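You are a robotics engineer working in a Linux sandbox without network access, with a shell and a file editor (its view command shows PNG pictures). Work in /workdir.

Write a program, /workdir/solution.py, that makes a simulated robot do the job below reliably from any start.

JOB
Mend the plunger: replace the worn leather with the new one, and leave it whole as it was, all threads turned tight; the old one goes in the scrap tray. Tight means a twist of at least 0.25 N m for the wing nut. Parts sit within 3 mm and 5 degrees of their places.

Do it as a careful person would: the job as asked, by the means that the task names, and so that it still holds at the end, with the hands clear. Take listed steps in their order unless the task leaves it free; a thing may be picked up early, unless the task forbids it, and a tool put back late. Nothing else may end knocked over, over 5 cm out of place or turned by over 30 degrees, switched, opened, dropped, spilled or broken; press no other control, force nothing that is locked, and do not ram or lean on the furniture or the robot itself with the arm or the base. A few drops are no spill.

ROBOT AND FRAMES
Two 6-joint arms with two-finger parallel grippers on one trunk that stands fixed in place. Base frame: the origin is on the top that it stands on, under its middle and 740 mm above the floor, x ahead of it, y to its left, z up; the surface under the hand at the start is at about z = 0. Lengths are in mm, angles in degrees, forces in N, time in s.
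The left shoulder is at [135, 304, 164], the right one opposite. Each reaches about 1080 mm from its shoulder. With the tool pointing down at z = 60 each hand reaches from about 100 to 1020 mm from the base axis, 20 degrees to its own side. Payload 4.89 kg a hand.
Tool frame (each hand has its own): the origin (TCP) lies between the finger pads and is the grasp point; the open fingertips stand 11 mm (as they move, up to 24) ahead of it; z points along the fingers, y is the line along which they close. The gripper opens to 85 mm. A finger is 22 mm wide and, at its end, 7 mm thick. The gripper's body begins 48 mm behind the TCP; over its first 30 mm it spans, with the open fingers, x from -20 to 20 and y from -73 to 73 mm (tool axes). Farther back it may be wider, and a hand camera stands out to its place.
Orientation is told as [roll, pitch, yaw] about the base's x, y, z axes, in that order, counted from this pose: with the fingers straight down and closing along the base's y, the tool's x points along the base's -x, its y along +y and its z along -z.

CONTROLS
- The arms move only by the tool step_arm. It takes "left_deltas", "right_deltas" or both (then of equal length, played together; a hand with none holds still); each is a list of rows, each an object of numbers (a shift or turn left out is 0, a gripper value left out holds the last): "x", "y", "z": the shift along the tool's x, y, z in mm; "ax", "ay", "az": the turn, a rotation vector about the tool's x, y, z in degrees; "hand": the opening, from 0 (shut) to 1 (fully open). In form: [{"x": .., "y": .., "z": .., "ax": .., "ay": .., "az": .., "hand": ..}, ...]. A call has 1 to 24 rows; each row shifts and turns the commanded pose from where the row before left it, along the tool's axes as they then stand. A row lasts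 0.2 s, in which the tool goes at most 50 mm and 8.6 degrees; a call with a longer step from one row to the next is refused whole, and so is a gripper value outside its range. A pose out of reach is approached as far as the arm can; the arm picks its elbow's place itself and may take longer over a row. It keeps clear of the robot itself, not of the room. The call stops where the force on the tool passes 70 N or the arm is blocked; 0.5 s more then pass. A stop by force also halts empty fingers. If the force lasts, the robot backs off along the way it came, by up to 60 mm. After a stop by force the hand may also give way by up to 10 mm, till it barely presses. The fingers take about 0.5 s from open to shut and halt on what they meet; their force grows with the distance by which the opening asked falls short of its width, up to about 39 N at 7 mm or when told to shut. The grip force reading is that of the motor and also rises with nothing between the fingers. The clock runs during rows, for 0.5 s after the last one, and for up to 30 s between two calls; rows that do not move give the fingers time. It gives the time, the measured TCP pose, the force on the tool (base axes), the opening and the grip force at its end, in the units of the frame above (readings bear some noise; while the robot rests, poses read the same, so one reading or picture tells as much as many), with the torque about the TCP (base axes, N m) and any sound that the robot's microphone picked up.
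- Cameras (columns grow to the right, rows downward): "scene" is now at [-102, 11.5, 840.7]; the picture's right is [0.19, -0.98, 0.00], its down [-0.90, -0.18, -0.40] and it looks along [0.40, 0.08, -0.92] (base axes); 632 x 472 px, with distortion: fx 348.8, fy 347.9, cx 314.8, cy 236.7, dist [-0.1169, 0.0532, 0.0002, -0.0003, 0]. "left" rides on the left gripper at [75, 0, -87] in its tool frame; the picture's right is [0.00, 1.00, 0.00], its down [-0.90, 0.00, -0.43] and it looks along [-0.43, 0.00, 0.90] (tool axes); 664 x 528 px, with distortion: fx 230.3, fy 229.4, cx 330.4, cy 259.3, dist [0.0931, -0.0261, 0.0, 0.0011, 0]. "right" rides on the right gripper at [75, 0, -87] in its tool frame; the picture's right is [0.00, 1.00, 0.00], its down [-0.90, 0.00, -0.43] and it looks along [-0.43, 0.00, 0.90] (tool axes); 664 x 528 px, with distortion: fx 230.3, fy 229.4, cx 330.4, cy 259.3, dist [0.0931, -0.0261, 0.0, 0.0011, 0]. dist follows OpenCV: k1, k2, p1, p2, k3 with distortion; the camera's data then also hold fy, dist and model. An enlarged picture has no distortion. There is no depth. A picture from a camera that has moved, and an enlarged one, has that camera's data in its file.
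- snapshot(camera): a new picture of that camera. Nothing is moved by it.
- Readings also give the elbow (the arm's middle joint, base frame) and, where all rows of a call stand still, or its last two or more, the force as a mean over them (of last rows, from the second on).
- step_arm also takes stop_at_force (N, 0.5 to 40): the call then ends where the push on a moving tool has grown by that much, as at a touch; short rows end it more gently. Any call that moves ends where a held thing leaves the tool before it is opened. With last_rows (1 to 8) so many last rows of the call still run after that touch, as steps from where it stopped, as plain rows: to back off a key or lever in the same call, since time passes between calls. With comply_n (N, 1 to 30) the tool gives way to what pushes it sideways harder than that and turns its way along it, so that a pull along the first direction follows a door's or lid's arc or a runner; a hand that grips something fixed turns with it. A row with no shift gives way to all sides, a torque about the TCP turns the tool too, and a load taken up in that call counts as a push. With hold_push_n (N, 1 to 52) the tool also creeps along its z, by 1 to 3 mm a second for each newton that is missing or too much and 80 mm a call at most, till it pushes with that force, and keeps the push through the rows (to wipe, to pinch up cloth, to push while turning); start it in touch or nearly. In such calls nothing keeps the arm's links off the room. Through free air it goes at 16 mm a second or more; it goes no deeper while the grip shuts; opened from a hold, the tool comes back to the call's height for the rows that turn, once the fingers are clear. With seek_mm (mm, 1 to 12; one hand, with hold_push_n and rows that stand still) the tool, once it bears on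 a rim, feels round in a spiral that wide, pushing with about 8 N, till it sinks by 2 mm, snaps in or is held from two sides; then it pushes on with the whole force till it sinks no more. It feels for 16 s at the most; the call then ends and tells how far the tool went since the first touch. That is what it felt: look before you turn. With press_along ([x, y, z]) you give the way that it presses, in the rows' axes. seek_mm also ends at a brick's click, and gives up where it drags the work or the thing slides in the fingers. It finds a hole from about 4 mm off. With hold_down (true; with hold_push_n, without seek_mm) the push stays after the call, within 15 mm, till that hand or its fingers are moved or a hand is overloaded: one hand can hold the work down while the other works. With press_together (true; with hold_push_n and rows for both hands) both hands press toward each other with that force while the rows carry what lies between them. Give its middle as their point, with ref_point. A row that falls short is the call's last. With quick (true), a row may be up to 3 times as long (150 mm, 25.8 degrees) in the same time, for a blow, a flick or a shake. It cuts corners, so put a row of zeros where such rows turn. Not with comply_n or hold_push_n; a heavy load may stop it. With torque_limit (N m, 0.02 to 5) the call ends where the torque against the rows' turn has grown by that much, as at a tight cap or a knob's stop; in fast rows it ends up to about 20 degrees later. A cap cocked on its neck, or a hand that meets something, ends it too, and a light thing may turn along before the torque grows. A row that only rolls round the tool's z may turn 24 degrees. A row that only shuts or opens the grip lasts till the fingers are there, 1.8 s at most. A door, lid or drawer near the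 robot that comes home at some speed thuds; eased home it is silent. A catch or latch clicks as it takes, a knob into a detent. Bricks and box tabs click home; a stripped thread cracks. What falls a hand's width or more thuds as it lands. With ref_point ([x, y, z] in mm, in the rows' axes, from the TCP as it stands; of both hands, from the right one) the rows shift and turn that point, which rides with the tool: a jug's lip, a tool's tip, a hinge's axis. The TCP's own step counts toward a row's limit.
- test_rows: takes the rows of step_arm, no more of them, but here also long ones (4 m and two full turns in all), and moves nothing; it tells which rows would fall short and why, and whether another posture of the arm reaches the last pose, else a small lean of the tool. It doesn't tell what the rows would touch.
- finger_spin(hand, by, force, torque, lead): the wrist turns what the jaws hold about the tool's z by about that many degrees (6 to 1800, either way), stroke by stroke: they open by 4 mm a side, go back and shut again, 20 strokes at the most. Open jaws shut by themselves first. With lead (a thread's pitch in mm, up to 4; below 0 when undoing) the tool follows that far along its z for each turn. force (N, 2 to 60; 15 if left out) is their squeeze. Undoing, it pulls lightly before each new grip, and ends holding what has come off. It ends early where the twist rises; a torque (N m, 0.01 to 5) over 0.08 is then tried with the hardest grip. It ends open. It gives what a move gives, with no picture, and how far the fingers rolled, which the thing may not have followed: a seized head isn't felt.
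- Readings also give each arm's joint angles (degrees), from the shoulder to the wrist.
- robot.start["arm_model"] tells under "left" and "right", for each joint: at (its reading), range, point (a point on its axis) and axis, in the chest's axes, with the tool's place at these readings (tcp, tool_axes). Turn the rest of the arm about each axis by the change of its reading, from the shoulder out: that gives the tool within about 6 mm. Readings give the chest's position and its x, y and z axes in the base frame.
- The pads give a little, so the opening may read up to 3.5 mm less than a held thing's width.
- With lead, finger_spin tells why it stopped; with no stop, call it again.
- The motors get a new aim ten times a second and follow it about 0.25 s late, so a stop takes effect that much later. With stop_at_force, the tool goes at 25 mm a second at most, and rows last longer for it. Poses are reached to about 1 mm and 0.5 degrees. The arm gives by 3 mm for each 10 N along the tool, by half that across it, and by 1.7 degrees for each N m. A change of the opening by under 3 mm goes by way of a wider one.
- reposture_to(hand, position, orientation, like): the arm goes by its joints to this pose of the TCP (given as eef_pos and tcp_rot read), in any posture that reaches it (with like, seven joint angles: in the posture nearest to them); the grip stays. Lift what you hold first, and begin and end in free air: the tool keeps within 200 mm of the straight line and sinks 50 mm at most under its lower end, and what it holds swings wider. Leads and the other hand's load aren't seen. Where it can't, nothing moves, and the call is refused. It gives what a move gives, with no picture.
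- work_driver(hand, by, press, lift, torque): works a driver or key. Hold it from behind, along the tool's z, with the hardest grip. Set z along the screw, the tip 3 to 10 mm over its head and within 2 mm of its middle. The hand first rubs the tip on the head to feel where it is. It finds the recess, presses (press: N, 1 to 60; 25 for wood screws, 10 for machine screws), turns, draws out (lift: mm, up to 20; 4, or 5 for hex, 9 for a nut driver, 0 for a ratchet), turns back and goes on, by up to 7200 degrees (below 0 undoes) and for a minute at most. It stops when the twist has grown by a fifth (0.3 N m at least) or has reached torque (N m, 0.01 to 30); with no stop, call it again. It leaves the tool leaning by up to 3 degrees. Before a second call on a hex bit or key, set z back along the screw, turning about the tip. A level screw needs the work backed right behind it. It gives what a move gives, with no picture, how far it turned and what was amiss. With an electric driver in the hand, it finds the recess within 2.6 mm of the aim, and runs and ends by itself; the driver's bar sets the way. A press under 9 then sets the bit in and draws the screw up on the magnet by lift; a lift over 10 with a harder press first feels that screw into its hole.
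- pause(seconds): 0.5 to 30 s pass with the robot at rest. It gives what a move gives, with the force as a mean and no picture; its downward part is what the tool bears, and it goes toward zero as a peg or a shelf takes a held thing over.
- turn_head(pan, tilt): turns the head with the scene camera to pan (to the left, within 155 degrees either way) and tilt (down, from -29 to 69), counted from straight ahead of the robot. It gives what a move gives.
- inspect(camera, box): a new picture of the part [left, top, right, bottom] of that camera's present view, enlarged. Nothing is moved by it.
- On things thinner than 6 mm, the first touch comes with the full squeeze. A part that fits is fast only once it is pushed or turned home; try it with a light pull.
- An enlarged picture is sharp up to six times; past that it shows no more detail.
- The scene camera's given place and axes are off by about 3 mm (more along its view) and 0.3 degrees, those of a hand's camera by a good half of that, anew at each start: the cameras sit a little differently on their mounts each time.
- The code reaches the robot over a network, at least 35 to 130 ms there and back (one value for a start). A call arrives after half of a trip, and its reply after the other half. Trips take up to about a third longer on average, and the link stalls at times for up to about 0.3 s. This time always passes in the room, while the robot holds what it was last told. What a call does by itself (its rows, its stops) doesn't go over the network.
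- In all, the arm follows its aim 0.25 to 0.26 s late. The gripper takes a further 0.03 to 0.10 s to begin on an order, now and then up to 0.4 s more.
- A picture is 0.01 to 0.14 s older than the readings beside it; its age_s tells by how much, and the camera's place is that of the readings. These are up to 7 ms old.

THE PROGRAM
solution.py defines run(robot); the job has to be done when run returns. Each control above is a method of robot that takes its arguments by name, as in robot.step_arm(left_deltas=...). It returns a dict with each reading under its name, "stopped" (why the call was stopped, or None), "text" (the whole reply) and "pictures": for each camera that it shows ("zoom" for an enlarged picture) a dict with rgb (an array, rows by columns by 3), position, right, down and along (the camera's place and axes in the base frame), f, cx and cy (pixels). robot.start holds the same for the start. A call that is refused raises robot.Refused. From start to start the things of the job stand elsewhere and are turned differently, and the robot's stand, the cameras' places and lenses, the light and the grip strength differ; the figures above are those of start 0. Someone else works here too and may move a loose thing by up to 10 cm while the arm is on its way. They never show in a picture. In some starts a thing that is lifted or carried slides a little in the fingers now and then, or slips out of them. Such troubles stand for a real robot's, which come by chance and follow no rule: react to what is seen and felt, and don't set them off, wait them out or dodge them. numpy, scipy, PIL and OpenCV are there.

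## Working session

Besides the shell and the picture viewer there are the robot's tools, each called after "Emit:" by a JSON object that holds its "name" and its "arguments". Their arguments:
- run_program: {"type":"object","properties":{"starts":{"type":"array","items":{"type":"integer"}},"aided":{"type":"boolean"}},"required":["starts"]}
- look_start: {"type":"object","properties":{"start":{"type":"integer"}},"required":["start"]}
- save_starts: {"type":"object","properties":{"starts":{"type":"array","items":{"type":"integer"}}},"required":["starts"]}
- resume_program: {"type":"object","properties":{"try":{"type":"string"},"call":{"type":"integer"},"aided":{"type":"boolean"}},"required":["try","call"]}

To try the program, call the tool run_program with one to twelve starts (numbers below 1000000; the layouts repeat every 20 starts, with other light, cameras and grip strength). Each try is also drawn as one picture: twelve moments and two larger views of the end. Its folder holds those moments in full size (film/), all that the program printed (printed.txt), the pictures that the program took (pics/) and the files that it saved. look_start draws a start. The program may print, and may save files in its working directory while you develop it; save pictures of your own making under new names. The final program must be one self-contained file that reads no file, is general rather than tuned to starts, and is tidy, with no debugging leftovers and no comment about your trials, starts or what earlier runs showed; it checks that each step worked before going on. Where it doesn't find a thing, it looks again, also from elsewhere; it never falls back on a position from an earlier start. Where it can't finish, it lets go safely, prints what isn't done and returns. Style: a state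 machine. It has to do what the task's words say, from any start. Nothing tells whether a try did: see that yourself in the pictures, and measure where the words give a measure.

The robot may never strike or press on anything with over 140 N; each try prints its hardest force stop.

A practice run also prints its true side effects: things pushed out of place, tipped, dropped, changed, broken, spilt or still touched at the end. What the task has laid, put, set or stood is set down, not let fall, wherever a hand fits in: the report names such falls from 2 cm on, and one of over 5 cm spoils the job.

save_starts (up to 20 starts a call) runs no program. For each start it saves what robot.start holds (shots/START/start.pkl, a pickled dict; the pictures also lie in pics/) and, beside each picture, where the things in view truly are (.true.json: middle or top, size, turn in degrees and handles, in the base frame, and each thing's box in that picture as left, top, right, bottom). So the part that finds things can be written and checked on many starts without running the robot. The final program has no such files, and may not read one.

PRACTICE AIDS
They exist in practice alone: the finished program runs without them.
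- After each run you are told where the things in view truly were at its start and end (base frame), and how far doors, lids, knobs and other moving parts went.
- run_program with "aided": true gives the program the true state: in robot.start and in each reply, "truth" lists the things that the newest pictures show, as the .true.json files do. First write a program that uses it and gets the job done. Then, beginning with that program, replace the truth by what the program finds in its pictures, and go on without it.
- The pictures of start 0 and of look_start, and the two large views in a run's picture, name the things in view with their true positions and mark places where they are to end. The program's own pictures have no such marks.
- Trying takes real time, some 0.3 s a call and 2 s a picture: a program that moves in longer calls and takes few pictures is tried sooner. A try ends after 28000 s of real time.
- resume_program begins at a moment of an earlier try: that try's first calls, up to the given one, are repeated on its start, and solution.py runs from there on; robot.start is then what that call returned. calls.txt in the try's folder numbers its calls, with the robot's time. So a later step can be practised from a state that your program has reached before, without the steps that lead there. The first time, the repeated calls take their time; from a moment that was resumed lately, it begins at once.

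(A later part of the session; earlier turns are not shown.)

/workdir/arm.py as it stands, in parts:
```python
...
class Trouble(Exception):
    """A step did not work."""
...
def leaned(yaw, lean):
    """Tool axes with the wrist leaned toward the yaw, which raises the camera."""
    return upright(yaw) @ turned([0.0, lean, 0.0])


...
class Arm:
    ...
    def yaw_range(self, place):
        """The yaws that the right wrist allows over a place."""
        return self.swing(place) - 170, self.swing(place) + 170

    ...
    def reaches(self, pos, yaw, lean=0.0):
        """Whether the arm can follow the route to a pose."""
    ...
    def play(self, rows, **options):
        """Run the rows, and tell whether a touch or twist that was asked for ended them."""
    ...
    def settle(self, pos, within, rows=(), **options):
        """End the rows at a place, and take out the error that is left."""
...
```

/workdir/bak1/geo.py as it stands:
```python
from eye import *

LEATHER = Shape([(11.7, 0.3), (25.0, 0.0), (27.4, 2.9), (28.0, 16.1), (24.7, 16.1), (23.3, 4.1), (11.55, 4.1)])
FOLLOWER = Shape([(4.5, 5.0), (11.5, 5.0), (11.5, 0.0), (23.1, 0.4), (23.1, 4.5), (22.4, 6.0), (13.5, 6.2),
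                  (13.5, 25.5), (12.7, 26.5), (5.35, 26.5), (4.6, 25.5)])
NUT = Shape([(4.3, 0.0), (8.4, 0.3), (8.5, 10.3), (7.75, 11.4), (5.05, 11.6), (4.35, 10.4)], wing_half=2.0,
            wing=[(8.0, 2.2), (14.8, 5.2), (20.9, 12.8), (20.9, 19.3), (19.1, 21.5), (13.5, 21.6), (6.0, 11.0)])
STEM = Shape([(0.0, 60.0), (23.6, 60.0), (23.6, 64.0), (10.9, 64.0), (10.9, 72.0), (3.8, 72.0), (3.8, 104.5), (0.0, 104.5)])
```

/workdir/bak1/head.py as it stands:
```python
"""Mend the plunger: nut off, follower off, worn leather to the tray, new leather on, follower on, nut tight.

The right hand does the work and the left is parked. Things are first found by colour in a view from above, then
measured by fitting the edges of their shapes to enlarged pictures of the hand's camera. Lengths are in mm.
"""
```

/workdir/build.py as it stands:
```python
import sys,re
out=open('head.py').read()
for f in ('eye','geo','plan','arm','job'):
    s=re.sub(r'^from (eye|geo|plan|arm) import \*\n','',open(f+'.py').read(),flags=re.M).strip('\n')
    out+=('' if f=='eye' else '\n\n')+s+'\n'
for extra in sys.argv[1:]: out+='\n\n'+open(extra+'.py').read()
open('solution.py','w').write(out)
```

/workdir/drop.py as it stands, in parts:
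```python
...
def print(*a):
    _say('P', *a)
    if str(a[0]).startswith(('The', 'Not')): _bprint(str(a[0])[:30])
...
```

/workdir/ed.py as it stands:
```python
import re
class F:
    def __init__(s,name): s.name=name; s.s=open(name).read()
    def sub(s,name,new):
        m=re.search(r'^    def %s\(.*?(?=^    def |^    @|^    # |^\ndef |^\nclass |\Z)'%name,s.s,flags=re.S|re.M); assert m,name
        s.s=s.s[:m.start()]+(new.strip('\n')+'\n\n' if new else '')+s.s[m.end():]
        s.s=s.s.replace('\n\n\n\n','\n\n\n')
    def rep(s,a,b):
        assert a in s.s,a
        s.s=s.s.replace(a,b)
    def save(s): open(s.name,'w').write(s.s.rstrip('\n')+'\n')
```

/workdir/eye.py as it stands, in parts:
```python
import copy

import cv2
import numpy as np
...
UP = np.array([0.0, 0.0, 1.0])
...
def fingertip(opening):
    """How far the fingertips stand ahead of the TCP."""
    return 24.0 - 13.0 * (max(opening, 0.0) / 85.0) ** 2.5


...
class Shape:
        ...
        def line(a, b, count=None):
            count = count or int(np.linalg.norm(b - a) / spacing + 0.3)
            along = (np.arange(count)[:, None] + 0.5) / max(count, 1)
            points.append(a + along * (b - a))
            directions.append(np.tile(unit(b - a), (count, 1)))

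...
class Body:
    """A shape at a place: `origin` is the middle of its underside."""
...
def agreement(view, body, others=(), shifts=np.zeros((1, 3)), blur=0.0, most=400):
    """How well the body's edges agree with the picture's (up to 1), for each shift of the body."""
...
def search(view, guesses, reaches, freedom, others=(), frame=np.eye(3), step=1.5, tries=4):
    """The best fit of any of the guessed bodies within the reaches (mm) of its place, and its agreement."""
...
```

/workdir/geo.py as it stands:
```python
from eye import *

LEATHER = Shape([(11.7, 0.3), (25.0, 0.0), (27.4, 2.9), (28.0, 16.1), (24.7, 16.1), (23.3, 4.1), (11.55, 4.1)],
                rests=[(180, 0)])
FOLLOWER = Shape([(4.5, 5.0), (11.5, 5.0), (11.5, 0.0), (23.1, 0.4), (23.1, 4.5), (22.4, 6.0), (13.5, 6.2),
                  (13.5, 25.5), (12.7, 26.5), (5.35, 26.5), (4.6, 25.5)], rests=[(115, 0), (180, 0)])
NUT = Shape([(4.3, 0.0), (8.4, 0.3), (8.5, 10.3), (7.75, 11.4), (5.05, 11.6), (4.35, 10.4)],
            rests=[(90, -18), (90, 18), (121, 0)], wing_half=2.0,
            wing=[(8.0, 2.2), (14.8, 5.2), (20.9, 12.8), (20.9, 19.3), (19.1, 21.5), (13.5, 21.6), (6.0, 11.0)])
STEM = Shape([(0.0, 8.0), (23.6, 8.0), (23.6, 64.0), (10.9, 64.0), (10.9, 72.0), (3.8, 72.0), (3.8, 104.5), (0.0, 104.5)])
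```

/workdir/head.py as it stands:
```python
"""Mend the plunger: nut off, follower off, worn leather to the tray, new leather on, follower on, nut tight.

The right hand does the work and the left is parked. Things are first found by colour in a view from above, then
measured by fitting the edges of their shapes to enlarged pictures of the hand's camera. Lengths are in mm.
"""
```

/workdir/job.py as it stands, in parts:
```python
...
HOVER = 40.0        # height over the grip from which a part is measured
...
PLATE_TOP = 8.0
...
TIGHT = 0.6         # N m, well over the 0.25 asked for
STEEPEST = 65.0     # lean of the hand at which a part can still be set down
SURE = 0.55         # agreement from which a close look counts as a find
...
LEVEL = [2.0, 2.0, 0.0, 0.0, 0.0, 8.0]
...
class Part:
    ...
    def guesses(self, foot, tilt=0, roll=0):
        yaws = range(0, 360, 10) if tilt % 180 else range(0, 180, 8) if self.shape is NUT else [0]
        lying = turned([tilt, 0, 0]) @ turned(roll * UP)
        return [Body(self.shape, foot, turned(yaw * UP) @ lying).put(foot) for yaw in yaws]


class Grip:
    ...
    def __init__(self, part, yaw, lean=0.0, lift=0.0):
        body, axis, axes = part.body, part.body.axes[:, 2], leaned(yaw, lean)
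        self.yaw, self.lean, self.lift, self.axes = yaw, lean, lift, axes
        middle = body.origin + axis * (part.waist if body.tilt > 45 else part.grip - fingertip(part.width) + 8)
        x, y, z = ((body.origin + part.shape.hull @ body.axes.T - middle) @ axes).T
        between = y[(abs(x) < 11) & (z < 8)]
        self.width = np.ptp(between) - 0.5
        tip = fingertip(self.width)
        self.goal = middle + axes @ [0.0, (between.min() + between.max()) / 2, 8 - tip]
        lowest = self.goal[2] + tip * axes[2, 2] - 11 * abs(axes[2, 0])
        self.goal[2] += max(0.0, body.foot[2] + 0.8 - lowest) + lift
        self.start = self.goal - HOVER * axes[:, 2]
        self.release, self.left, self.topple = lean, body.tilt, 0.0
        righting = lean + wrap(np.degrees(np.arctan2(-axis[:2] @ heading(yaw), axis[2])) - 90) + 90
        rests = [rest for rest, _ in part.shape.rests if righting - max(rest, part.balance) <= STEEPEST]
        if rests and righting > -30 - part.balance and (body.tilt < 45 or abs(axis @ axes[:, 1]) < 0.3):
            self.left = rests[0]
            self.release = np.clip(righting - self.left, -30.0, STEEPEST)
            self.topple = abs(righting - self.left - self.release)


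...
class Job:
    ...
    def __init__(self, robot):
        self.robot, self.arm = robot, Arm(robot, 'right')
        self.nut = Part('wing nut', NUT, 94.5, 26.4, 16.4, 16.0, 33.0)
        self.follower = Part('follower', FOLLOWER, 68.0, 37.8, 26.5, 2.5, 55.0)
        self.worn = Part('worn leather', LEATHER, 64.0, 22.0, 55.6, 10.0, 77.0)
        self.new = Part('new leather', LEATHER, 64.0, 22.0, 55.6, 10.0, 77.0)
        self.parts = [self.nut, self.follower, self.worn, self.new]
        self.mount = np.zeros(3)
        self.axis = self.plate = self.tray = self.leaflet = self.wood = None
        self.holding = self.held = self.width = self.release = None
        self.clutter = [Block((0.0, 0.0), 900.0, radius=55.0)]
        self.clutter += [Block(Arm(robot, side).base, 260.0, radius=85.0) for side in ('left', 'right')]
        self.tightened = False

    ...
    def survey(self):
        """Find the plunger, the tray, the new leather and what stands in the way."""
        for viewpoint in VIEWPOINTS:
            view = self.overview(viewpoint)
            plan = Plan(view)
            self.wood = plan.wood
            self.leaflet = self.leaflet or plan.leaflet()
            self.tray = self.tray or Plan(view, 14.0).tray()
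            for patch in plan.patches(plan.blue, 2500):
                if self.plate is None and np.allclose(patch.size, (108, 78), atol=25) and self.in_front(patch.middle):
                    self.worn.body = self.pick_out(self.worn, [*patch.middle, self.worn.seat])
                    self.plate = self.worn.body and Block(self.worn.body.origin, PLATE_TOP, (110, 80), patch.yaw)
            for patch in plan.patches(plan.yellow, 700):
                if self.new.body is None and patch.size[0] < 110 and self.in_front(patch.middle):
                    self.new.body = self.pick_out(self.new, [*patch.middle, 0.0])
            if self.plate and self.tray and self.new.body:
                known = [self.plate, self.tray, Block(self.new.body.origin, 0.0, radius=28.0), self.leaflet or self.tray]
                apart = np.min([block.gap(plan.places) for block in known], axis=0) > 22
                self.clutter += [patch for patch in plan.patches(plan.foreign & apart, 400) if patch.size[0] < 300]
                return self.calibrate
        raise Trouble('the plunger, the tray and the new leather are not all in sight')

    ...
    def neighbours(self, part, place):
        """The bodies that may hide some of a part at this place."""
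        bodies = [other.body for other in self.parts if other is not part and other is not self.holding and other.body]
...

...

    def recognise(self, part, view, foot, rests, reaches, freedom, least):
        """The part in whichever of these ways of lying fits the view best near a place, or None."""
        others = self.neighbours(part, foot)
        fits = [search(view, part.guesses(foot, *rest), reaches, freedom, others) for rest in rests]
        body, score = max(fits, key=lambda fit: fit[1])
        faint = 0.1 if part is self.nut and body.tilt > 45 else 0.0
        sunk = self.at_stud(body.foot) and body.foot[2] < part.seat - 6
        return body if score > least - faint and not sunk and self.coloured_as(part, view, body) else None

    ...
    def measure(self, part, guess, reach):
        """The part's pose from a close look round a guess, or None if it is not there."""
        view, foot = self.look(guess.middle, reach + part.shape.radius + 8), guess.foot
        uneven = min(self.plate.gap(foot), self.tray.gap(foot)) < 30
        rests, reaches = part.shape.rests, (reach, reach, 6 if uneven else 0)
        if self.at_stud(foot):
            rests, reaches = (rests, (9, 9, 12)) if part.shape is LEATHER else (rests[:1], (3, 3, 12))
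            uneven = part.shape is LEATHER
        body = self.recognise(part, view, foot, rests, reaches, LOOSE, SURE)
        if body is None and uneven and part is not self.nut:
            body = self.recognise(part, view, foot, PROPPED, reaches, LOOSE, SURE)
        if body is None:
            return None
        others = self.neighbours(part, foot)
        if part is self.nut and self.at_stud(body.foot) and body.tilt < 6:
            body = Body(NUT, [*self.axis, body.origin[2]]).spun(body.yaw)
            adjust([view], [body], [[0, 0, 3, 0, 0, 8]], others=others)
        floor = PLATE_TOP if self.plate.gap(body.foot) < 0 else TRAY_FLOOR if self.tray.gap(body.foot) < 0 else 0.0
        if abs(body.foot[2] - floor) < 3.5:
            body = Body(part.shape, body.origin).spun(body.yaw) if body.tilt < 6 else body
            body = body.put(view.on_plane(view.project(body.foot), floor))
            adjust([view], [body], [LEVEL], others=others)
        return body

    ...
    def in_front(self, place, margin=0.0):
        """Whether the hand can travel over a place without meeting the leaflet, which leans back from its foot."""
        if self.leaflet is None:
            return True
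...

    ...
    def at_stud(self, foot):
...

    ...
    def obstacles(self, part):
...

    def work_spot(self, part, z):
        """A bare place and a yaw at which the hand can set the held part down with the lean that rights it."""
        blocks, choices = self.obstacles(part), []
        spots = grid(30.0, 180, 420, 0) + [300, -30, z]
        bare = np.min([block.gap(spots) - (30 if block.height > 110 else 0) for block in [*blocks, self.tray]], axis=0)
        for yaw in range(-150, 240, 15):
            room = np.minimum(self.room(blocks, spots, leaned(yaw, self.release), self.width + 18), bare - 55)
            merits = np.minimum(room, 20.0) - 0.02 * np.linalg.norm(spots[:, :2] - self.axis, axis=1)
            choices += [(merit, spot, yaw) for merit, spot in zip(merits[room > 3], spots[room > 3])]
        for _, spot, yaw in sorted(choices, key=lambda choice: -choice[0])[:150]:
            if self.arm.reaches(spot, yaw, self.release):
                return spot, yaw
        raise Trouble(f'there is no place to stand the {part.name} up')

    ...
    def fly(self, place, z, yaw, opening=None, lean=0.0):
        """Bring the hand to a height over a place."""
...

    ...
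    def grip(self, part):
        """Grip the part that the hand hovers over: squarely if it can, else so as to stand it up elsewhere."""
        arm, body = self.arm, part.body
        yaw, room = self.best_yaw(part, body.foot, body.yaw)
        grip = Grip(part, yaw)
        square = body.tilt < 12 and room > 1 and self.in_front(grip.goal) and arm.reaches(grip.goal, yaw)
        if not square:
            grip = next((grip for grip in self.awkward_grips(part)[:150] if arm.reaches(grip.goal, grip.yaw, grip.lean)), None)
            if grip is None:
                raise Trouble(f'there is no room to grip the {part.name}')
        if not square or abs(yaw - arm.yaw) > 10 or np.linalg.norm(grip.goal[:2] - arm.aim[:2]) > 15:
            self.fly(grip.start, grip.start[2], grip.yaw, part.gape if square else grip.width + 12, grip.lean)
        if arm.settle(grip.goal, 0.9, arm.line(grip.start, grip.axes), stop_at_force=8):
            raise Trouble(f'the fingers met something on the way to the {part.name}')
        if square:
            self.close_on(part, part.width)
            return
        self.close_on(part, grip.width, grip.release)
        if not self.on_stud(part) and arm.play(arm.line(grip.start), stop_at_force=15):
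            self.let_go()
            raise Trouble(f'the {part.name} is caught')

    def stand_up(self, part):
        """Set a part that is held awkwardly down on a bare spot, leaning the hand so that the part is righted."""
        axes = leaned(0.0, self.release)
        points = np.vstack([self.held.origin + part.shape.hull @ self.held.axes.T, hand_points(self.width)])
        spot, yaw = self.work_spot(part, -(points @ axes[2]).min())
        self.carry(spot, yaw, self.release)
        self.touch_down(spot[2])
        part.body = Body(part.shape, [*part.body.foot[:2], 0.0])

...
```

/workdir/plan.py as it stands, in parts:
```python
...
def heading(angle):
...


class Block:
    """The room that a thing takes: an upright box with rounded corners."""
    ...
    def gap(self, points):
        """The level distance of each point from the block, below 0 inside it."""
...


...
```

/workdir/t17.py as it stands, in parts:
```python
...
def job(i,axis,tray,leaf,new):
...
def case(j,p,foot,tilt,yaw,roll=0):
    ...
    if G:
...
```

```bash
cd /workdir && grep -v '^  S' runs/025_start121/data/log.txt | awk '/^DROP wing/{f=1} /^DROP follower/{f=0} f' | sed 's/\.0\b//g; s/  */ /g; s/<lay_aside<lay_nut//' | cut -c1-190 | grep -v 'V pick_out\|fly<h' | head -70
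```

```text
DROP wing nut at 29 -> 142 [376, -65, 8] 47 90
P lay_nut: test drop
M 158 recover [278.9, 0.5, 159.7] e[-0.3 0.4 -0.3] y89 F[-0.2, -0.6, 0.6] T-0.07 o0.1 ([376, -65, 8], 47, 90) 
M 160 let_go<recover [279.7, 1.3, 200.9] e[0.5 1.2 0.9] y89 F[-0.1, 0.4, -0.1] T0 o34.7 
M 162 recover [279.7, 1.4, 200.9] e[0.5 1.1 0.8] y89 F[0.6, -0.2, 0.4] T0 o34.7 
M 163 recover [279.7, 1.4, 200.9] e[0.5 1.1 0.8] y89 F[0.5, 0.7, -0.6] T0 o34.7 
 V measure wing nut None true ([376, -65, 8], 47, 90)
 V measure wing nut None true ([376, -65, 8], 47, 90)
 V measure wing nut None true ([376, -65, 8], 47, 90)
 V measure wing nut None true ([376, -65, 8], 47, 90)
 V measure wing nut [376.4 -65.2 8.6] y48 t93.4 true ([376, -65, 8], 47, 90)
 V measure wing nut [376.6 -65.3 8.7] y47 t91.8 true ([376, -65, 8], 47, 90)
 V measure wing nut [376.1 -65.6 8.6] y46 t91.1 true ([376, -65, 8], 47, 90)
 V measure wing nut [376.2 -65.2 8.6] y48 t93.2 true ([376, -65, 8], 47, 90)
M 303 fly<grip<take [381.3, -68.2, 65] e[1.2 0.4 2.2] y139 F[0.4, -0.2, 0.2] T0 o53.2 
M 306 settle<grip<take [379.3, -66.7, 22.5] e[-0.8 1.9 -0.3] y139 F[-0.7, -0.2, 0.5] T0.01 o53.2 
M 306 settle<grip<take [379.7, -67.9, 22.6] e[-0.4 0.7 -0.2] y139 F[0.5, -0.4, -0.3] T0 o53.2 
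G wing nut tilt 93 lean [0, -0.2, 138.3] release 65 w 40.56429363340348
M 308 close_on<grip<take [379.7, -67.9, 22.9] e[-0.2 0.4 0.2] y139 F[0.6, 0.4, 0.6] T-0.01 o40.8 
G closed 40.8
M 309 grip<take [379.8, -67.6, 37.5] e[ -0.3 1. -25.3] y139 F[-0.4, 0.9, 1.2] T0 o0.3 ([346, -37, 7], -153, 121) stopped in row 1 (right hand): the held thing left the tool; the comma 
P lay_nut: the part slipped out of the fingers
M 311 recover [379.8, -67.6, 37.5] e[0. 0. 0.] y138 F[0.9, -0.5, -0.2] T0 o0.3 ([346, -37, 7], -153, 121) 
M 313 let_go<recover [380.6, -65.8, 78.1] e[0.8 1.8 0.6] y138 F[0, 0.1, -1.2] T0 o58.8 
M 314 recover [380.5, -65.8, 78] e[0.6 1.5 0.4] y138 F[0.3, -0.2, -0.4] T-0.03 o58.8 
M 315 recover [378.6, -64.8, 158.4] e[-1.3 2.5 -1.6] y138 F[0.5, -0.1, 0.6] T0.01 o58.8 
 V measure wing nut [346.2 -37. 7.5] y-153 t122.4 true ([346, -37, 7], -153, 121)
 V measure wing nut [346.1 -37. 7.5] y-153 t122.3 true ([346, -37, 7], -153, 121)
 V measure wing nut [346. -37.1 7.5] y-153 t122.4 true ([346, -37, 7], -153, 121)
 V measure wing nut [346. -37.1 7.5] y-153 t122.4 true ([346, -37, 7], -153, 121)
M 352 fly<grip<take [344.3, -32.8, 63.8] e[0.3 0.4 1.1] y-63 F[-0.3, 0.4, 0] T0.02 o54 
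M 355 settle<grip<take [345.1, -33.3, 22.5] e[ 1.1 -0.1 -0.2] y-63 F[-0.3, 0.7, -0.3] T-0.01 o54 
M 356 settle<grip<take [345.1, -33.4, 22.6] e[ 1.1 -0.2 -0.1] y-63 F[0.9, 0, 0] T-0.01 o54 
M 357 settle<grip<take [344.5, -32.5, 23.5] e[0.5 0.7 0.8] y-63 F[0.4, -0.3, -0.4] T-0.02 o54 
M 358 settle<grip<take [343.6, -33.5, 22.5] e[-0.4 -0.3 -0.2] y-63 F[-0.5, -0.1, 0.3] T-0.01 o54 
G wing nut tilt 122 lean [0, -0.2, -62.7] release 32 w 41.305652828835704
M 359 close_on<grip<take [343.6, -33.5, 22.8] e[-0.2 -0.2 0.2] y-63 F[0.4, -0.7, 0.6] T0.01 o42 
G closed 42
M 362 grip<take [344.8, -32.4, 63.2] e[0.8 0.8 0.5] y-63 F[0, 0.1, -0.5] T0.02 o0 ([345, -27, 8], -173, 90) stopped in row 1 (right hand): the held thing left the tool; the comma 
P lay_nut: the part slipped out of the fingers
M 364 recover [344.8, -32.5, 63.2] e[ 0. -0.1 0. ] y-63 F[0.8, -0.4, 0.1] T-0.01 o0 ([345, -27, 8], -173, 90) 
M 366 let_go<recover [344.2, -30.9, 101] e[-0.6 1.5 -2.2] y-63 F[0.7, -0.9, -0.4] T-0.01 o59.9 
M 367 recover [344.2, -30.9, 100.9] e[-0.5 1.3 -2. ] y-63 F[-0.5, 0.5, -1] T0 o59.9 
M 368 recover [343.5, -32.8, 159.6] e[-1.2 -0.6 -0.4] y-63 F[1, -0.5, -1.3] T-0.04 o59.9 
 V measure wing nut [345.7 -26.3 8.5] y-174 t89.9 true ([345, -27, 8], -173, 90)
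 V measure wing nut [345.6 -26.6 8.5] y-174 t90 true ([345, -27, 8], -173, 90)
 V measure wing nut [345.6 -26.5 8.5] y-174 t89.7 true ([345, -27, 8], -173, 90)
 V measure wing nut [345.6 -26.7 8.5] y-174 t90.2 true ([345, -27, 8], -173, 90)
M 408 fly<grip<take [344.4, -21.2, 59.5] e[-0.6 0.3 -3.2] y-84 F[-0.9, -0.8, 0.8] T-0.01 o52.4 
M 411 settle<grip<take [345.6, -21.5, 20.5] e[ 0.6 0. -2.2] y-84 F[0.4, 1.2, 0.3] T0 o52.4 
M 411 settle<grip<take [346.1, -21, 21.4] e[ 1.1 0.5 -1.3] y-84 F[-0.5, -0.5, 0.5] T0 o52.4 
M 412 settle<grip<take [345.3, -21.7, 22.5] e[ 0.3 -0.2 -0.2] y-84 F[0.2, -0.6, -0.3] T0 o52.4 
G wing nut tilt 90 lean [0.1, 0, -83.9] release 65 w 40.67323257214271
M 414 close_on<grip<take [345.2, -21.7, 22.6] e[ 0.1 -0.1 -0. ] y-84 F[-0.3, -0.1, -0.6] T0.01 o41.1 
G closed 41.1
M 416 grip<take [344.2, -22.6, 60.5] e[-0.8 -1.1 -2.2] y-84 F[-0.4, 0.2, 0.1] T0.02 o41.1 ([345, -28, 46], -173, 90) 
M 425 fly<carry<stand_up<take [389.3, -0.5, 163.5] e[-0.7 -0.5 3.5] y90 F[-0.3, -0.4, 0.1] T0 o41.1 ([389, -11, 152], -16, 25) 
M 426 fly<carry<stand_up<take [389.2, -0.6, 163.5] e[-0.8 -0.6 3.5] y90 F[0, 0.1, 0.5] T-0.01 o41.1 ([389, -11, 152], -16, 25) 
M 427 touch_down<stand_up<take [392.5, -0.5, 53.6] e[ 2.6 -0.4 2. ] y90 F[0, 0.2, 0.2] T0.01 o41.1 ([392, -11, 43], -16, 25) 
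M 430 touch_down<stand_up<take [388.6, 0.4, 24] e[-1.7 0.6 8.4] y90 F[-0.1, 0, 0.9] T0.02 o41.1 ([389, -10, 13], -16, 25) stopped in row 12 (right hand): the force on the tool changed by as 
M 432 let_go<touch_down<stand_up<take [391.9, -2.1, 63.2] e[ 3.3 -2.5 -0.8] y90 F[-0.1, 0.7, -0.7] T-0.01 o59 
G stood at [391.9 -2.1 63.2] yaw 90 [51.7, 47.8, 0, 72.4, 61.3, 124, -18.6]
 V measure wing nut [388. -4.7 10.8] y162 t0 true ([389, -5, 11], -18, 0)
 V measure wing nut [388.1 -4.5 10.8] y162 t0 true ([389, -5, 11], -18, 0)
M 448 settle<grip<take [388.6, -5.9, 27.8] e[ 0.5 -1.4 1.4] y162 F[0.2, -0.2, 0.6] T0.03 o34.4 
M 449 settle<grip<take [388.2, -5.3, 26.9] e[ 0.1 -0.8 0.5] y162 F[-0.2, 0.4, -0.8] T0.01 o34.4 
M 450 close_on<grip<take [388.3, -5.3, 27.1] e[ 0.2 -0.4 0.5] y162 F[0, 0.2, 0.8] T0.01 o16.9 
M 452 fly<carry [367.5, -0.6, 158.8] e[ 2.5 -0.6 -1.2] y162 F[-0.4, -0.3, -0.5] T0.01 o16.9 ([367, 0, 142], -18, 1) 
M 453 touch_down<set_down [365.4, -0.7, 54.3] e[ 0. -0.6 -0.1] y162 F[1.2, 0.1, 0.6] T0 o16.9 ([365, -1, 38], -18, 1) 
M 456 touch_down<set_down [365.4, 0.8, 27.7] e[0. 1. 9.3] y162 F[0.4, 0.1, 0] T0 o16.9 ([365, 1, 11], -18, 1) stopped in row 9 (right hand): the force on the tool changed by as muc 
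```

```bash
cd /workdir && grep -v '^  S' runs/025_start121/data/log.txt | awk '/^DROP follower/{f=1} /^DROP new/{f=0} f' | sed 's/\.0\b//g; s/  */ /g; s/<lay_aside<lay_follower//' | cut -c1-170 | grep -v 'V pick_out\|fly<h' | grep -B3 -A2 '^P \|^G closed' | head -90
```

```text
DROP follower at 13 -> 169 [210, 164, 18] -1 115
P lay_follower: test drop
M 477 recover [241.3, 10.1, 160.4] e[-0.3 0.2 0.3] y162 F[0.1, 0.1, 0.2] T0.01 o0 ([186, 161, 18], 60, 115) 
M 479 let_go<recover [241.5, 10.9, 200.6] e[-0.1 1. 0.5] y162 F[0.1, -0.2, 0.7] T-0.02 o44.8 
--
G follower tilt 179 lean [-0.1, -30, 122] release 34 w 45.755132773662474
M 581 close_on<grip<take [309, 101.8, 39.6] e[ 0.8 -0. 3.6] y122 F[1, -1.3, 9] T-0.04 o0 
M 583 let_go<close_on<grip<take [310.7, 103.5, 77.5] e[2.5 1.7 1.5] y122 F[-0.4, -1, 0.2] T0.01 o64.1 
P lay_follower: the fingers did not close on the follower
M 585 recover [310.7, 103.5, 77.3] e[2.1 1.4 1.1] y122 F[0.6, 0.2, -0.5] T0 o64.1 
M 586 recover [309.9, 99.9, 160.4] e[ 1.3 -2.2 0.4] y122 F[0.6, 0.6, 0] T-0.03 o64.1 
--
G follower tilt 179 lean [0, -30.1, 162.7] release 35 w 45.740852297678956
M 621 close_on<grip<take [310.8, 125.8, 37.6] e[0. 0.7 2.2] y163 F[2, -0.1, 7.3] T0 o0.2 
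M 623 let_go<close_on<grip<take [313, 125.5, 77.8] e[2.2 0.4 2.4] y163 F[0.7, -0.1, -0.5] T-0.01 o63.7 
P lay_follower: the fingers did not close on the follower
M 625 recover [313, 125.5, 77.7] e[1.9 0.3 1.9] y163 F[-0.2, -0.4, 0] T0.03 o63.7 
M 626 recover [311.3, 127.3, 161.7] e[0.2 2.1 1.7] y163 F[0.4, 0.2, -0.3] T0.01 o63.7 
--
M 680 settle<grip<take [230.7, 102.9, 34.8] e[-0.1 -0.1 -1. ] y58 F[0.6, -0.2, -0.3] T-0.01 o44.8 
G follower tilt 115 lean [0.1, -20.1, 58.1] release -20 w 33.71133238829577
M 681 close_on<grip<take [230.9, 102.9, 36.4] e[ 0.1 -0. 1. ] y58 F[0.4, -0.4, 3.6] T-0.02 o27.1 
G closed 27.1
M 684 grip<take [222.8, 90.6, 74.4] e[-0.8 -0.8 1. ] y58 F[0.1, 0.4, -0.5] T-0.02 o27.1 ([227, 97, 60], -124, 91) 
 T reaches<work_spot<stand_up<take right hand would fall short: row 4, 5, 6 (row 4: joint 6 at its end (1 is at the shoulder); short by 1 mm and 41 degrees; another postu
--
M 718 settle<grip<take [150.5, 115.7, 34] e[-0. 0. 0.3] y165 F[0.5, 0.7, 0] T-0.01 o58.2 
G follower tilt 116 lean [0.4, -30, 164.8] release 65 w 45.69626313425434
M 719 close_on<grip<take [150.6, 115.8, 34.1] e[0.1 0.1 0.3] y165 F[0.1, 0.4, 0.6] T-0.03 o44.6 
G closed 44.6
M 722 grip<take [171, 109.2, 69.4] e[ 1.2 -1.2 1.1] y165 F[0.3, -0.1, -1.7] T-0.01 o44.6 ([174, 108, 52], 98, 115) 
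M 729 fly<carry<stand_up<take [148.7, 119.3, 159] e[-1.3 -0.7 -1. ] y150 F[-0.7, 0.6, -1.5] T0.01 o44.6 ([163, 111, 163], 17, 20) 
--
M 785 settle<grip<scrap_worn [242.4, 0.1, 91.8] e[ 0.8 -0.2 0.2] y-90 F[0.5, 0.1, 0.1] T-0.01 o68.5 
G worn leather tilt 20 lean [-0.1, -0.3, -90.4] release 1 w 56.08093966914196
M 787 close_on<grip<scrap_worn [242.3, 0.1, 92] e[ 0.4 -0.1 0.3] y-90 F[-0.4, 0.2, 0.1] T0.01 o56.5 
G closed 56.5
M 789 grip<scrap_worn [241.8, 0.3, 129.9] e[ 0.2 0. -1.7] y-90 F[0.1, -0.1, -0.6] T-0.02 o56.5 ([242, 1, 116], -126, 20) 
 T reaches<work_spot<stand_up<take<scrap_worn right hand would fall short: row 4, 5 (row 4: joint 6 at its end (1 is at the shoulder); short by 4 mm and 1 degrees; anothe
--
M 812 settle<grip<take<scrap_worn [362.7, -121.3, 21.4] e[ 0.4 -0.5 -0.6] y-135 F[-0.6, 0, 0.1] T0.01 o74.7 
M 813 close_on<grip<take<scrap_worn [362.6, -121.3, 21.5] e[ 0.1 -0.3 -0.2] y-135 F[-0.6, 0.8, 0.3] T-0.01 o55.1 
M 815 scrap_worn [293.3, -41.8, 159.6] e[ 18.2 -14.8 -0.4] y-135 F[0.7, 0.6, 0.2] T0.04 o55.1 ([293, -42, 146], -171, 0) right hand out of reach, approached as far as the
P scrap_worn: the place is out of reach
M 817 recover [293.5, -41.8, 159.4] e[ 0.2 0. -0.2] y-135 F[0.3, 0, -0.8] T0 o55.1 ([293, -42, 146], -171, 0) 
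M 818 recover [293, -42.5, 160.1] e[-0.3 -0.7 0.1] y-135 F[-0.3, 0.1, -0.4] T-0.01 o55.1 ([293, -42, 147], -171, 0) 
```

```bash
cd /workdir && cat runs/025_start121/data/log.txt | awk '/^DROP follower/{f=1} /^G follower/{f=0} f' | sed 's/\.0\b//g; s/  */ /g; s/<lay_aside<lay_follower//; s/recognise<//' | cut -c1-150 | tail -32; cat sh.py; cat dv.py; cat dat.py
```

```text
 V pick_out follower None true ([235, 110, 18], -102, 115)
 S pic47 pick_out<hunt<find<take<lay_aside [358.4 1. 0. ] y-0 t0 q0.18
 S pic47 pick_out<hunt<find<take<lay_aside [417.7 20.1 23. ] y-90 t115 q0.19
 S pic47 pick_out<hunt<find<take<lay_aside [361.5 1.4 26.5] y-0 t180 q0.19
 V pick_out follower None true ([235, 110, 18], -102, 115)
 S pic48 pick_out<hunt<find<take<lay_aside [292.3 111.5 0. ] y-0 t0 q0.55
 S pic48 pick_out<hunt<find<take<lay_aside [288. 110.4 23. ] y125 t115 q0.68
 S pic48 pick_out<hunt<find<take<lay_aside [287.3 110.4 26.5] y0 t180 q0.76
 V pick_out follower [287.3 110.4 13.2] y0 t180 true ([235, 110, 18], -102, 115)
M 558 fly<hover<close_in<find<take [286.5, 111.3, 77.7] e[-0.8 0.9 -0.1] y123 F[-0.8, -0.2, 0.1] T-0.01 o44.6 
 S pic49 measure<close_in<find<take [294.7 109.1 0.1] y-0 t0.4 q0.35
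 S pic49 measure<close_in<find<take [298.2 104.9 20.9] y-121 t116.7 q0.49
 S pic49 measure<close_in<find<take [298.5 104.7 25.3] y-0 t178 q0.55
 V measure follower [299. 104.2 13.7] y0 t178 true ([235, 110, 18], -102, 115)
M 561 fly<hover<close_in<find<take [299.9, 104.7, 77.6] e[ 0.9 0.5 -0.2] y132 F[-0.7, -0.2, 0.3] T0 o44.6 
 S pic50 measure<close_in<find<take [298.6 109.7 3.6] y-0 t1.1 q0.36
 S pic50 measure<close_in<find<take [302.3 105.4 20. ] y-131 t117 q0.53
 S pic50 measure<close_in<find<take [302.4 106.2 25.3] y0 t177 q0.60
 V measure follower [303.3 105.2 13.9] y0 t177 true ([235, 110, 18], -102, 115)
M 565 fly<hover<close_in<find<take [303.5, 104.6, 77.6] e[ 0.2 -0.6 -0.2] y142 F[-0.2, 0.5, 0] T-0.01 o44.6 
 S pic51 measure<close_in<find<take [297. 110.2 -0.3] y-0 t1.6 q0.37
 S pic51 measure<close_in<find<take [304.6 106.5 20.1] y-122 t118.2 q0.52
 S pic51 measure<close_in<find<take [304.1 107.4 25.3] y0 t177.2 q0.60
 V measure follower [305.1 106.5 13.9] y1 t177.2 true ([235, 110, 18], -102, 115)
M 568 fly<hover<close_in<find<take [305.2, 106.5, 77.6] e[ 0.1 -0. -0.2] y142 F[0.4, -0.1, 0] T0 o44.6 
 S pic52 measure<close_in<find<take [299.7 110.7 3.2] y-0 t1.6 q0.40
 S pic52 measure<close_in<find<take [308. 105.5 23.2] y-109 t117.4 q0.52
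 S pic52 measure<close_in<find<take [304.4 107.5 24.2] y-0 t178.9 q0.58
 V measure follower [304.6 107.3 13.5] y1 t178.9 true ([235, 110, 18], -102, 115)
M 576 fly<grip<take [319.6, 85.1, 71.2] e[0.9 0.2 0.9] y122 F[0.1, -0.3, -0.1] T-0.02 o57.8 
M 579 settle<grip<take [307.4, 100.7, 37.4] e[-0.8 -1.2 1.7] y122 F[-0.6, -1, 0.3] T0.02 o57.8 
M 580 settle<grip<take [308.2, 101.7, 36.4] e[ 0. -0.2 0.7] y122 F[-0.2, 0.1, -0.6] T-0.04 o57.8 
import sys; sys.path.insert(0,'/workdir')
from dat import *
run=sys.argv[1]; nums=[int(x) for x in sys.argv[2].split(',')]; cols=int(sys.argv[3]); w=int(sys.argv[4])
P=[load(glob.glob(f'/workdir/runs/{run}/data/{n:03d}_*.pkl')[0]) for n in nums]
sheet([p['rgb'] for p in P],cols=cols,w=w,labels=[lab(p) for p in P])
from dat import *
from eye import *
def view(p,mount=None): return View(p,p['tcp'],tool_axes(p['rot']),p['opening'],np.zeros(3) if mount is None else mount)
def draw(v,bodies,others=(),up=1,crop=None):
    im=cv2.resize(v.rgb,None,fx=up,fy=up,interpolation=cv2.INTER_CUBIC); m=np.percentile(im,90); im=np.clip(im*(200/max(m,1)),0,255).astype(np.uint8)
    allp=[]
    for b in bodies:
        pts,n=v.outline(b,[o for o in (*bodies,*others) if o is not b])
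        for u in (v.project(pts)+.5)*up-.5: cv2.circle(im,tuple(np.round(u*16).astype(int)),16,(0,255,0),-1,cv2.LINE_AA,4); allp.append(u)
    if crop and allp:
        c=((np.min(allp,0)+np.max(allp,0))/2).astype(int); M=np.float32([[1,0,crop/2-c[0]],[0,1,crop/2-c[1]]]); im=cv2.warpAffine(im,M,(crop,crop))
    return im
def yawed(a): return turned([0,0,a])
RUNS=sorted({f.split('/')[3] for f in files('cal')})
import pickle,glob,cv2,numpy as np,os
def load(f):
    p=pickle.load(open(f,'rb'))
    if 'png' in p: p['rgb']=cv2.imdecode(p['png'],1)
    p['file']=f; p['T']={t['name']:t for t in p.get('truth',[]) if 'centre' in t}
    return p
def files(tag,run='*'): return sorted(glob.glob(f'/workdir/runs/{run}/**/[0-9][0-9][0-9]_{tag}.pkl',recursive=True))
def sheet(ims,out='/workdir/tmp/m.jpg',cols=5,w=400,labels=None):
    L=[]
    for i,im in enumerate(ims):
        if im.ndim==2: im=np.dstack([im]*3)
        h=int(w*ims[0].shape[0]/ims[0].shape[1]); im=cv2.resize(np.ascontiguousarray(im[:,:,::-1]),(w,h),interpolation=cv2.INTER_AREA)
        if labels: cv2.putText(im,labels[i],(4,h-6),0,0.45,(0,255,255),1)
        L.append(im)
    while len(L)%cols: L.append(np.zeros_like(L[0]))
    cv2.imwrite(out,np.vstack([np.hstack(L[i:i+cols]) for i in range(0,len(L),cols)]))
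def lab(p):
    a=p['file'].split('/'); r=[x for x in a if '_start' in x][0]; return r.replace('_start','s')+' '+a[-1][:-4]
```

```bash
cd /workdir && for f in runs/01[1-9]*/data/log.txt runs/02*/data/log.txt; do [ -f $f ] && grep -H 'held thing left' $f | grep -v '_g' | sed 's/\.0\b//g; s/  */ /g; s/data\/log.txt://; s/runs\///; s/stopped in.*//; s/ e\[[^]]*\]//; s/F\[[^]]*\] T[-0-9.]*//' | grep -E 'fly|carry|touch|line_up|slide|comes|settle|scrap_worn \[' | cut -c1-170; done; grep -l -i 'slip' runs/*/printed.txt | head -30 | tr '\n' ' '
```

```text
013_start1/M 673 play<fly<carry<scrap_worn [189.3, -149, 160.2] y48  o0.2 ([189, -150, 12], -7, 0) 
017_start8/M 166 carry<lay_aside<lay_follower [300.2, 0.4, 145.3] y90  o0 ([300, 0, 81], -90, 0) 
023_start60/M 294 fly<carry<stand_up<take<lay_aside<lay_nut [180.8, 149.7, 159.8] y150  o0 ([138, 85, 11], 115, 0) 
024_start62/M 314 fly<carry<stand_up<take<lay_aside<lay_follower [274.2, 74.4, 160] y165  o0.1 ([301, -17, 18], -56, 115) 
024_start62/M 752 fly<carry<scrap_worn [236.1, 173.3, 160.6] y54  o0 ([223, 356, 8], 94, 0) 
runs/013_start0/printed.txt runs/013_start1/printed.txt runs/017_start6/printed.txt runs/017_start8/printed.txt runs/020_start26/printed.txt runs/020_start36/printed.txt runs/020_start37/printed.txt 
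```

```bash
cd /workdir && for d in runs/013_start0 runs/013_start1 runs/017_start6 runs/017_start8 runs/020_start26 runs/020_start36 runs/020_start37; do echo "== $d"; grep -i slip $d/printed.txt | cut -c1-120 | head -3; grep -n -i 'left the tool' $d/calls.txt | cut -c1-200 | head -3; done; head -c 600 runs/020_start36/calls.txt; ls runs/020_start36
```

```text
== runs/013_start0
lay_nut: the wing nut slipped out of the fingers
recover: the part slipped out of the fingers
lay_nut: the wing nut slipped out of the fingers
== runs/013_start1
scrap_worn: the part slipped out of the fingers
== runs/017_start6
lay_follower: the follower slipped out of the fingers
== runs/017_start8
lay_follower: the part slipped out of the fingers
== runs/020_start26
lay_follower: the part slipped out of the fingers
== runs/020_start36
fit_follower: the part slipped out of the fingers
== runs/020_start37
lay_nut: the wing nut slipped out of the fingers
1 6.2 s step_arm
2 8.0 s step_arm
3 11.0 s step_arm
4 11.2 s inspect
5 13.2 s inspect
6 13.9 s inspect
7 15.6 s step_arm
8 19.6 s step_arm
9 19.7 s inspect
10 22.4 s step_arm
11 22.5 s inspect
12 25.2 s step_arm
13 25.4 s inspect
14 28.0 s step_arm
15 28.1 s inspect
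16 32.6 s step_arm
17 32.7 s inspect
18 35.3 s step_arm
19 37.7 s step_arm
20 38.9 s step_arm
21 41.2 s step_arm
22 42.6 s step_arm
23 43.4 s step_arm
24 46.2 s step_arm
25 47.5 s step_arm
26 49.7 s step_arm
27 51.1 s step_arm
28 52.0 s step_arm
29 54.8 s step_arm
30 55.8 s step_arm
31 58.0 s step_arm
32 59.5 s step_arm
33 60.3 s scalls.txt
film
film.png
pics
printed.txt
solution.py
```

```bash
cd /workdir && cp job.py bak1/job_b.py && python - <<'E'
from ed import *
f=F('job.py')
f.rep("part.grip - fingertip(part.width) + 8)","part.grip - fingertip(part.width) + BITE)")
f.rep("between = y[(abs(x) < 11) & (z < 8)]","between = y[(abs(x) < 11) & (z < BITE)]")
f.rep("/ 2, 8 - tip]","/ 2, BITE - tip]")
f.rep("body.foot[2] + 0.8 - lowest","body.foot[2] - 0.5 - lowest")
f.rep("Block(self.worn.body.origin, PLATE_TOP, (110, 80), patch.yaw)","Block(self.worn.body.origin, PLATE_TOP - 2, (110, 80), patch.yaw)")
f.rep("STEEPEST = 65.0 ","BITE = 10.0         # how far the fingertips reach past the widest place of a tipped part\nSTEEPEST = 65.0 ")
f.rep('''        if body is None:
            return None
        others = self.neighbours(part, foot)
''','''        if body is None or part.lost and not self.at_stud(body.foot) and self.mistaken(part, view, body):
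            return None
        others = self.neighbours(part, foot)
''')
f.rep('''    def recognise(self''','''    def mistaken(self, part, view, body):
        """Whether a leather fits the view better than the follower that was found there, or the other way round."""
        rival = self.follower if part.shape is LEATHER else self.new
        fits = (search(view, rival.guesses(body.foot, *rest), (10, 10, 0), LEVEL) for rest in rival.shape.rests)
        return part is not self.nut and max(score for _, score in fits) > agreement(view, body)[0]

    def recognise(self''')
f.rep('''            if grip is None:
                raise Trouble(f'there is no room to grip the {part.name}')
''','''            if grip is None:
                self.nudge(part)
                raise Trouble(f'there was no room to grip the {part.name}')
''')
f.rep('''    def work_spot(self''','''    def pushes(self, part):
        """The ways to push a part along with the side of the shut fingers, those first that leave it most room."""
        foot, blocks, choices = part.body.foot, self.obstacles(part), []
        stations = np.array([-part.shape.radius - 12.0, -10.0, 10.0, 30.0])
        for yaw, lean, aside, sign in product(np.arange(*self.arm.yaw_range(foot), 15.0), (-40, -20, 0, 20, 40), (-9, 0, 9), (-1, 1)):
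            axes = leaned(yaw, lean)
            way, behind = sign * axes[:, 1], fingertip(0) * axes[:, 2] - (7 + 11 * abs(axes[2, 0])) * UP
            path = foot + aside * np.r_[heading(yaw), 0] - behind + np.outer(stations, way)
            path = np.vstack([path[0] - HOVER * axes[:, 2], path])
            room = self.room(blocks, path, axes, 0.0).min()
            if room > 1:
                freed = min(block.gap(foot + 45 * way) for block in blocks if block.height > 15)
                choices.append((min(room, 8.0) + min(freed, 50.0) - abs(aside), path, yaw, lean))
        return [choice[1:] for choice in sorted(choices, key=lambda choice: -choice[0])]

    def work_spot(self''')
f.rep('''    def stand_up(self''','''    def nudge(self, part):
        """Push a part that is hemmed in toward open ground, if there is a way."""
        arm = self.arm
        for path, yaw, lean in self.pushes(part)[:50]:
            if self.in_front(path[0]) and arm.reaches(path[1], yaw, lean):
                self.fly(path[0], path[0, 2], yaw, 0.0, lean)
                if not arm.settle(path[1], 1.5, stop_at_force=8):
                    arm.play(arm.line(path[-1]), stop_at_force=8)
                arm.play(arm.line(arm.aim + path[0] - path[1]))
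                part.lost = True
                return

    def stand_up(self''')
f.save()
f=F('eye.py'); f.rep("import copy\n","import copy\nfrom itertools import product\n"); f.save()
E
cat t17.py | head -50
```

```text
import pickle,time,numpy as np
from solution import *
import solution
np.set_printoptions(precision=1,suppress=True)
class R:
    Refused=KeyError
    def __init__(s,i): s.start=pickle.load(open(f'shots/{i}/start.pkl','rb'))
    def test_rows(s,**k): return dict(text='')
def job(i,axis,tray,leaf,new):
    j=Job(R(i)); j.axis=np.array(axis,float); j.plate=Block(axis,8,(110,80),90); j.tray=Block(tray[:2],22,(150,120),tray[2]); j.leaflet=Block(leaf[:2],270,(200,430),leaf[2]+90)
    for p in j.parts: p.body=Body(p.shape,[*axis,p.seat])
    j.new.body=Body(LEATHER,[*new,0]); return j
def case(j,p,foot,tilt,yaw,roll=0):
    p.body=Body(p.shape,foot,turned(yaw*UP)@turned([tilt,0,0])@turned(roll*UP)).put(np.array(foot,float)); t=time.time(); G=j.awkward_grips(p); t=time.time()-t
    print(p.name,foot,tilt,yaw,len(G),'%.1fs'%t,[(round(g.yaw),g.lean,round(g.width),round(g.release),round(g.left)) for g in G[:2]],end=' ')
    if G:
        j.release,j.width=G[0].release,G[0].width; t=time.time(); print(j.work_spot(p,25.),'%.1fs'%(time.time()-t),end='')
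    print()
j=job(1,(250,0),(178,-136,-111),(574,-56,-102),(264,137))
case(j,j.nut,[276,-12,8],0,54)
j=job(4,(300,150),(251,-24,-58),(595,58,-106),(354,318))
for y in (-52,128): case(j,j.nut,[371,96,0],121,y)
case(j,j.nut,[200,200,0],90,10,18)
j.nut.body=Body(NUT,[187,169,0])
for y in (-17,30,73,163): case(j,j.follower,[355,142,0],115,y)
case(j,j.follower,[400,200,0],180,0)
j.follower.body=Body(FOLLOWER,[400,230,0])
case(j,j.worn,[303,101,8],180,0); case(j,j.worn,[316,105,8],0,0); case(j,j.new,[350,330,0],180,0); case(j,j.new,[420,450,0],0,0)
for p in j.parts:
    p.body=Body(p.shape,[300,300,0]); g=Grip(p,0.); print(p.name,g.goal,round(g.width,1),p.grip,p.width)
```

```bash
cd /workdir && sed -i 's/(7 + 11 \* abs(axes\[2, 0\])) \* UP/(9 + 11 * abs(axes[2, 0])) * UP/' job.py && python build.py && sed -i 's/Block(axis,8,/Block(axis,6,/' t17.py && cat >> t17.py <<'E'
j=job(0,(300,150),(265,-116,-115),(552,155,-87),(317,287))
j.follower.body=Body(FOLLOWER,[300,150,68]); j.new.body=Body(LEATHER,[300,150,64]); j.worn.body=Body(LEATHER,[265,-116,4])
for foot,tilt,yaw in (([293,113,8],0,143),([300,118,8],0,0),([332,150,8],0,90),([270,150,8],90,0),([275,170,8],121,50)):
    case(j,j.nut,foot,tilt,yaw); t=time.time(); P=j.pushes(j.nut); print('  pushes',len(P),'%.1fs'%(time.time()-t),P[:1])
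E
python t17.py 2>&1 | tr -d '\n' | sed 's/  */ /g; s/wing nut/\nnut/g; s/follower/\nfol/g; s/worn leather/\nworn/g; s/new leather/\nnew/g' | cut -c1-330
```

```text
nut [276, -12, 8] 0 54 0 0.2s [] 
nut [371, 96, 0] 121 -52 6 0.1s [(128, 0, 20, 0, 121), (128, -10, 20, -10, 121)] (array([420., 150., 25.]), -150) 2.6s
nut [371, 96, 0] 121 128 8 0.1s [(128, 0, 20, 0, 121), (38, 0, 41, 0, 121)] (array([420., 150., 25.]), -150) 3.0s
nut [200, 200, 0] 90 10 22 0.2s [(100, 0, 40, 65, 0), (100, -10, 40, 65, 0)] (array([180., 150., 25.]), 75) 3.1s
fol [355, 142, 0] 115 -17 4 0.1s [(163, 0, 34, 0, 115), (-17, 10, 34, 10, 115)] (array([420., 150., 25.]), -150) 2.8s
fol [355, 142, 0] 115 30 6 0.1s [(30, 0, 34, 0, 115), (210, 0, 34, 0, 115)] (array([420., 150., 25.]), -150) 2.8s
fol [355, 142, 0] 115 73 2 0.2s [(163, -20, 46, 65, 0), (-17, 20, 46, 20, 115)] (array([420., 150., 25.]), 105) 2.9s
fol [355, 142, 0] 115 163 4 0.1s [(163, 0, 34, 0, 115), (-17, 0, 34, 0, 115)] (array([420., 150., 25.]), -150) 2.1s
fol [400, 200, 0] 180 0 371 1.8s [(-120, -20, 46, 45, 115), (-120, -10, 46, 55, 115)] (array([420., 150., 25.]), 90) 2.4s
worn [303, 101, 8] 180 0 56 1.8s [(92, -40, 55, 65, 0), (122, -40, 55, 65, 0)] (array([180., 270., 25.]), 15) 2.3s
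worn [316, 105, 8] 0 0 99 1.5s [(121, -10, 55, -10, 0), (131, 0, 55, 0, 0)] (array([420., 120., 25.]), -75) 2.5s
new [350, 330, 0] 180 0 369 2.7s [(-111, 0, 55, 0, 180), (-101, 0, 55, 0, 180)] (array([420., 120., 25.]), -60) 2.3s
new [420, 450, 0] 0 0 77 1.7s [(-111, 20, 55, 20, 0), (-101, 20, 55, 20, 0)] (array([420., 120., 25.]), -150) 2.6s
nut [300. 300. 26.4] 16.5 26.4 16.4
fol [300. 300. 37.8] 26.5 37.8 26.5
worn [300. 300. 22.] 55.5 22.0 55.6
new [300. 300. 22.] 55.5 22.0 55.6
nut [293, 113, 8] 0 143 0 0.1s [] pushes 52 2.5s [(array([[339.8, 75.6, 73.1], [331.9, 100. , 42.5], [310.1, 92.9, 42.5], [291.1, 86.7, 42.5], [272.1, 80.5, 42.5]]), np.float64(-71.9155932445782), 40)]
nut [300, 118, 8] 0 0 0 0.3s [] pushes 28 2.8s [(array([[247.8, 88.4, 73.1], [259.6, 111.3, 42.5], [279.9, 100.8, 42.5], [297.7, 91.7, 42.5], [315.5, 82.6, 42.5]]), np.float64(-117.17444245211179), 40)]
nut [332, 150, 8] 0 90 2 0.2s [(0, 20, 41, 20, 0), (0, 20, 41, 20, 0)] (array([180., 150., 25.]), -75) 2.5s pushes 2 2.9s [(array([[351.7, 190.6, 80.9], [338.7, 186.5, 43.3], [345.5, 164.7, 43.3], [351.4, 145.6, 43.3], [357.3, 126.5, 43.3]]), np.float64(17.254236724689505), 20)]
nut [270, 150, 8] 90 0 0 0.1s [] pushes 0 2.3s []
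nut [275, 170, 8] 121 50 4 0.1s [(140, 20, 41, 51, 90), (140, 30, 41, 61, 90)] (array([180., 150., 25.]), -90) 2.4s pushes 14 2.4s [(array([[216.1, 158.6, 73.1], [239.9, 148.8, 42.5], [248.6, 170. , 42.5], [256.2, 188.5, 42.5], [263.8, 207. , 42.5]]), np.float64(-22.329833895629577), -40)]
```

```bash
cd /workdir && python build.py dev
```

```text
(no output)
```

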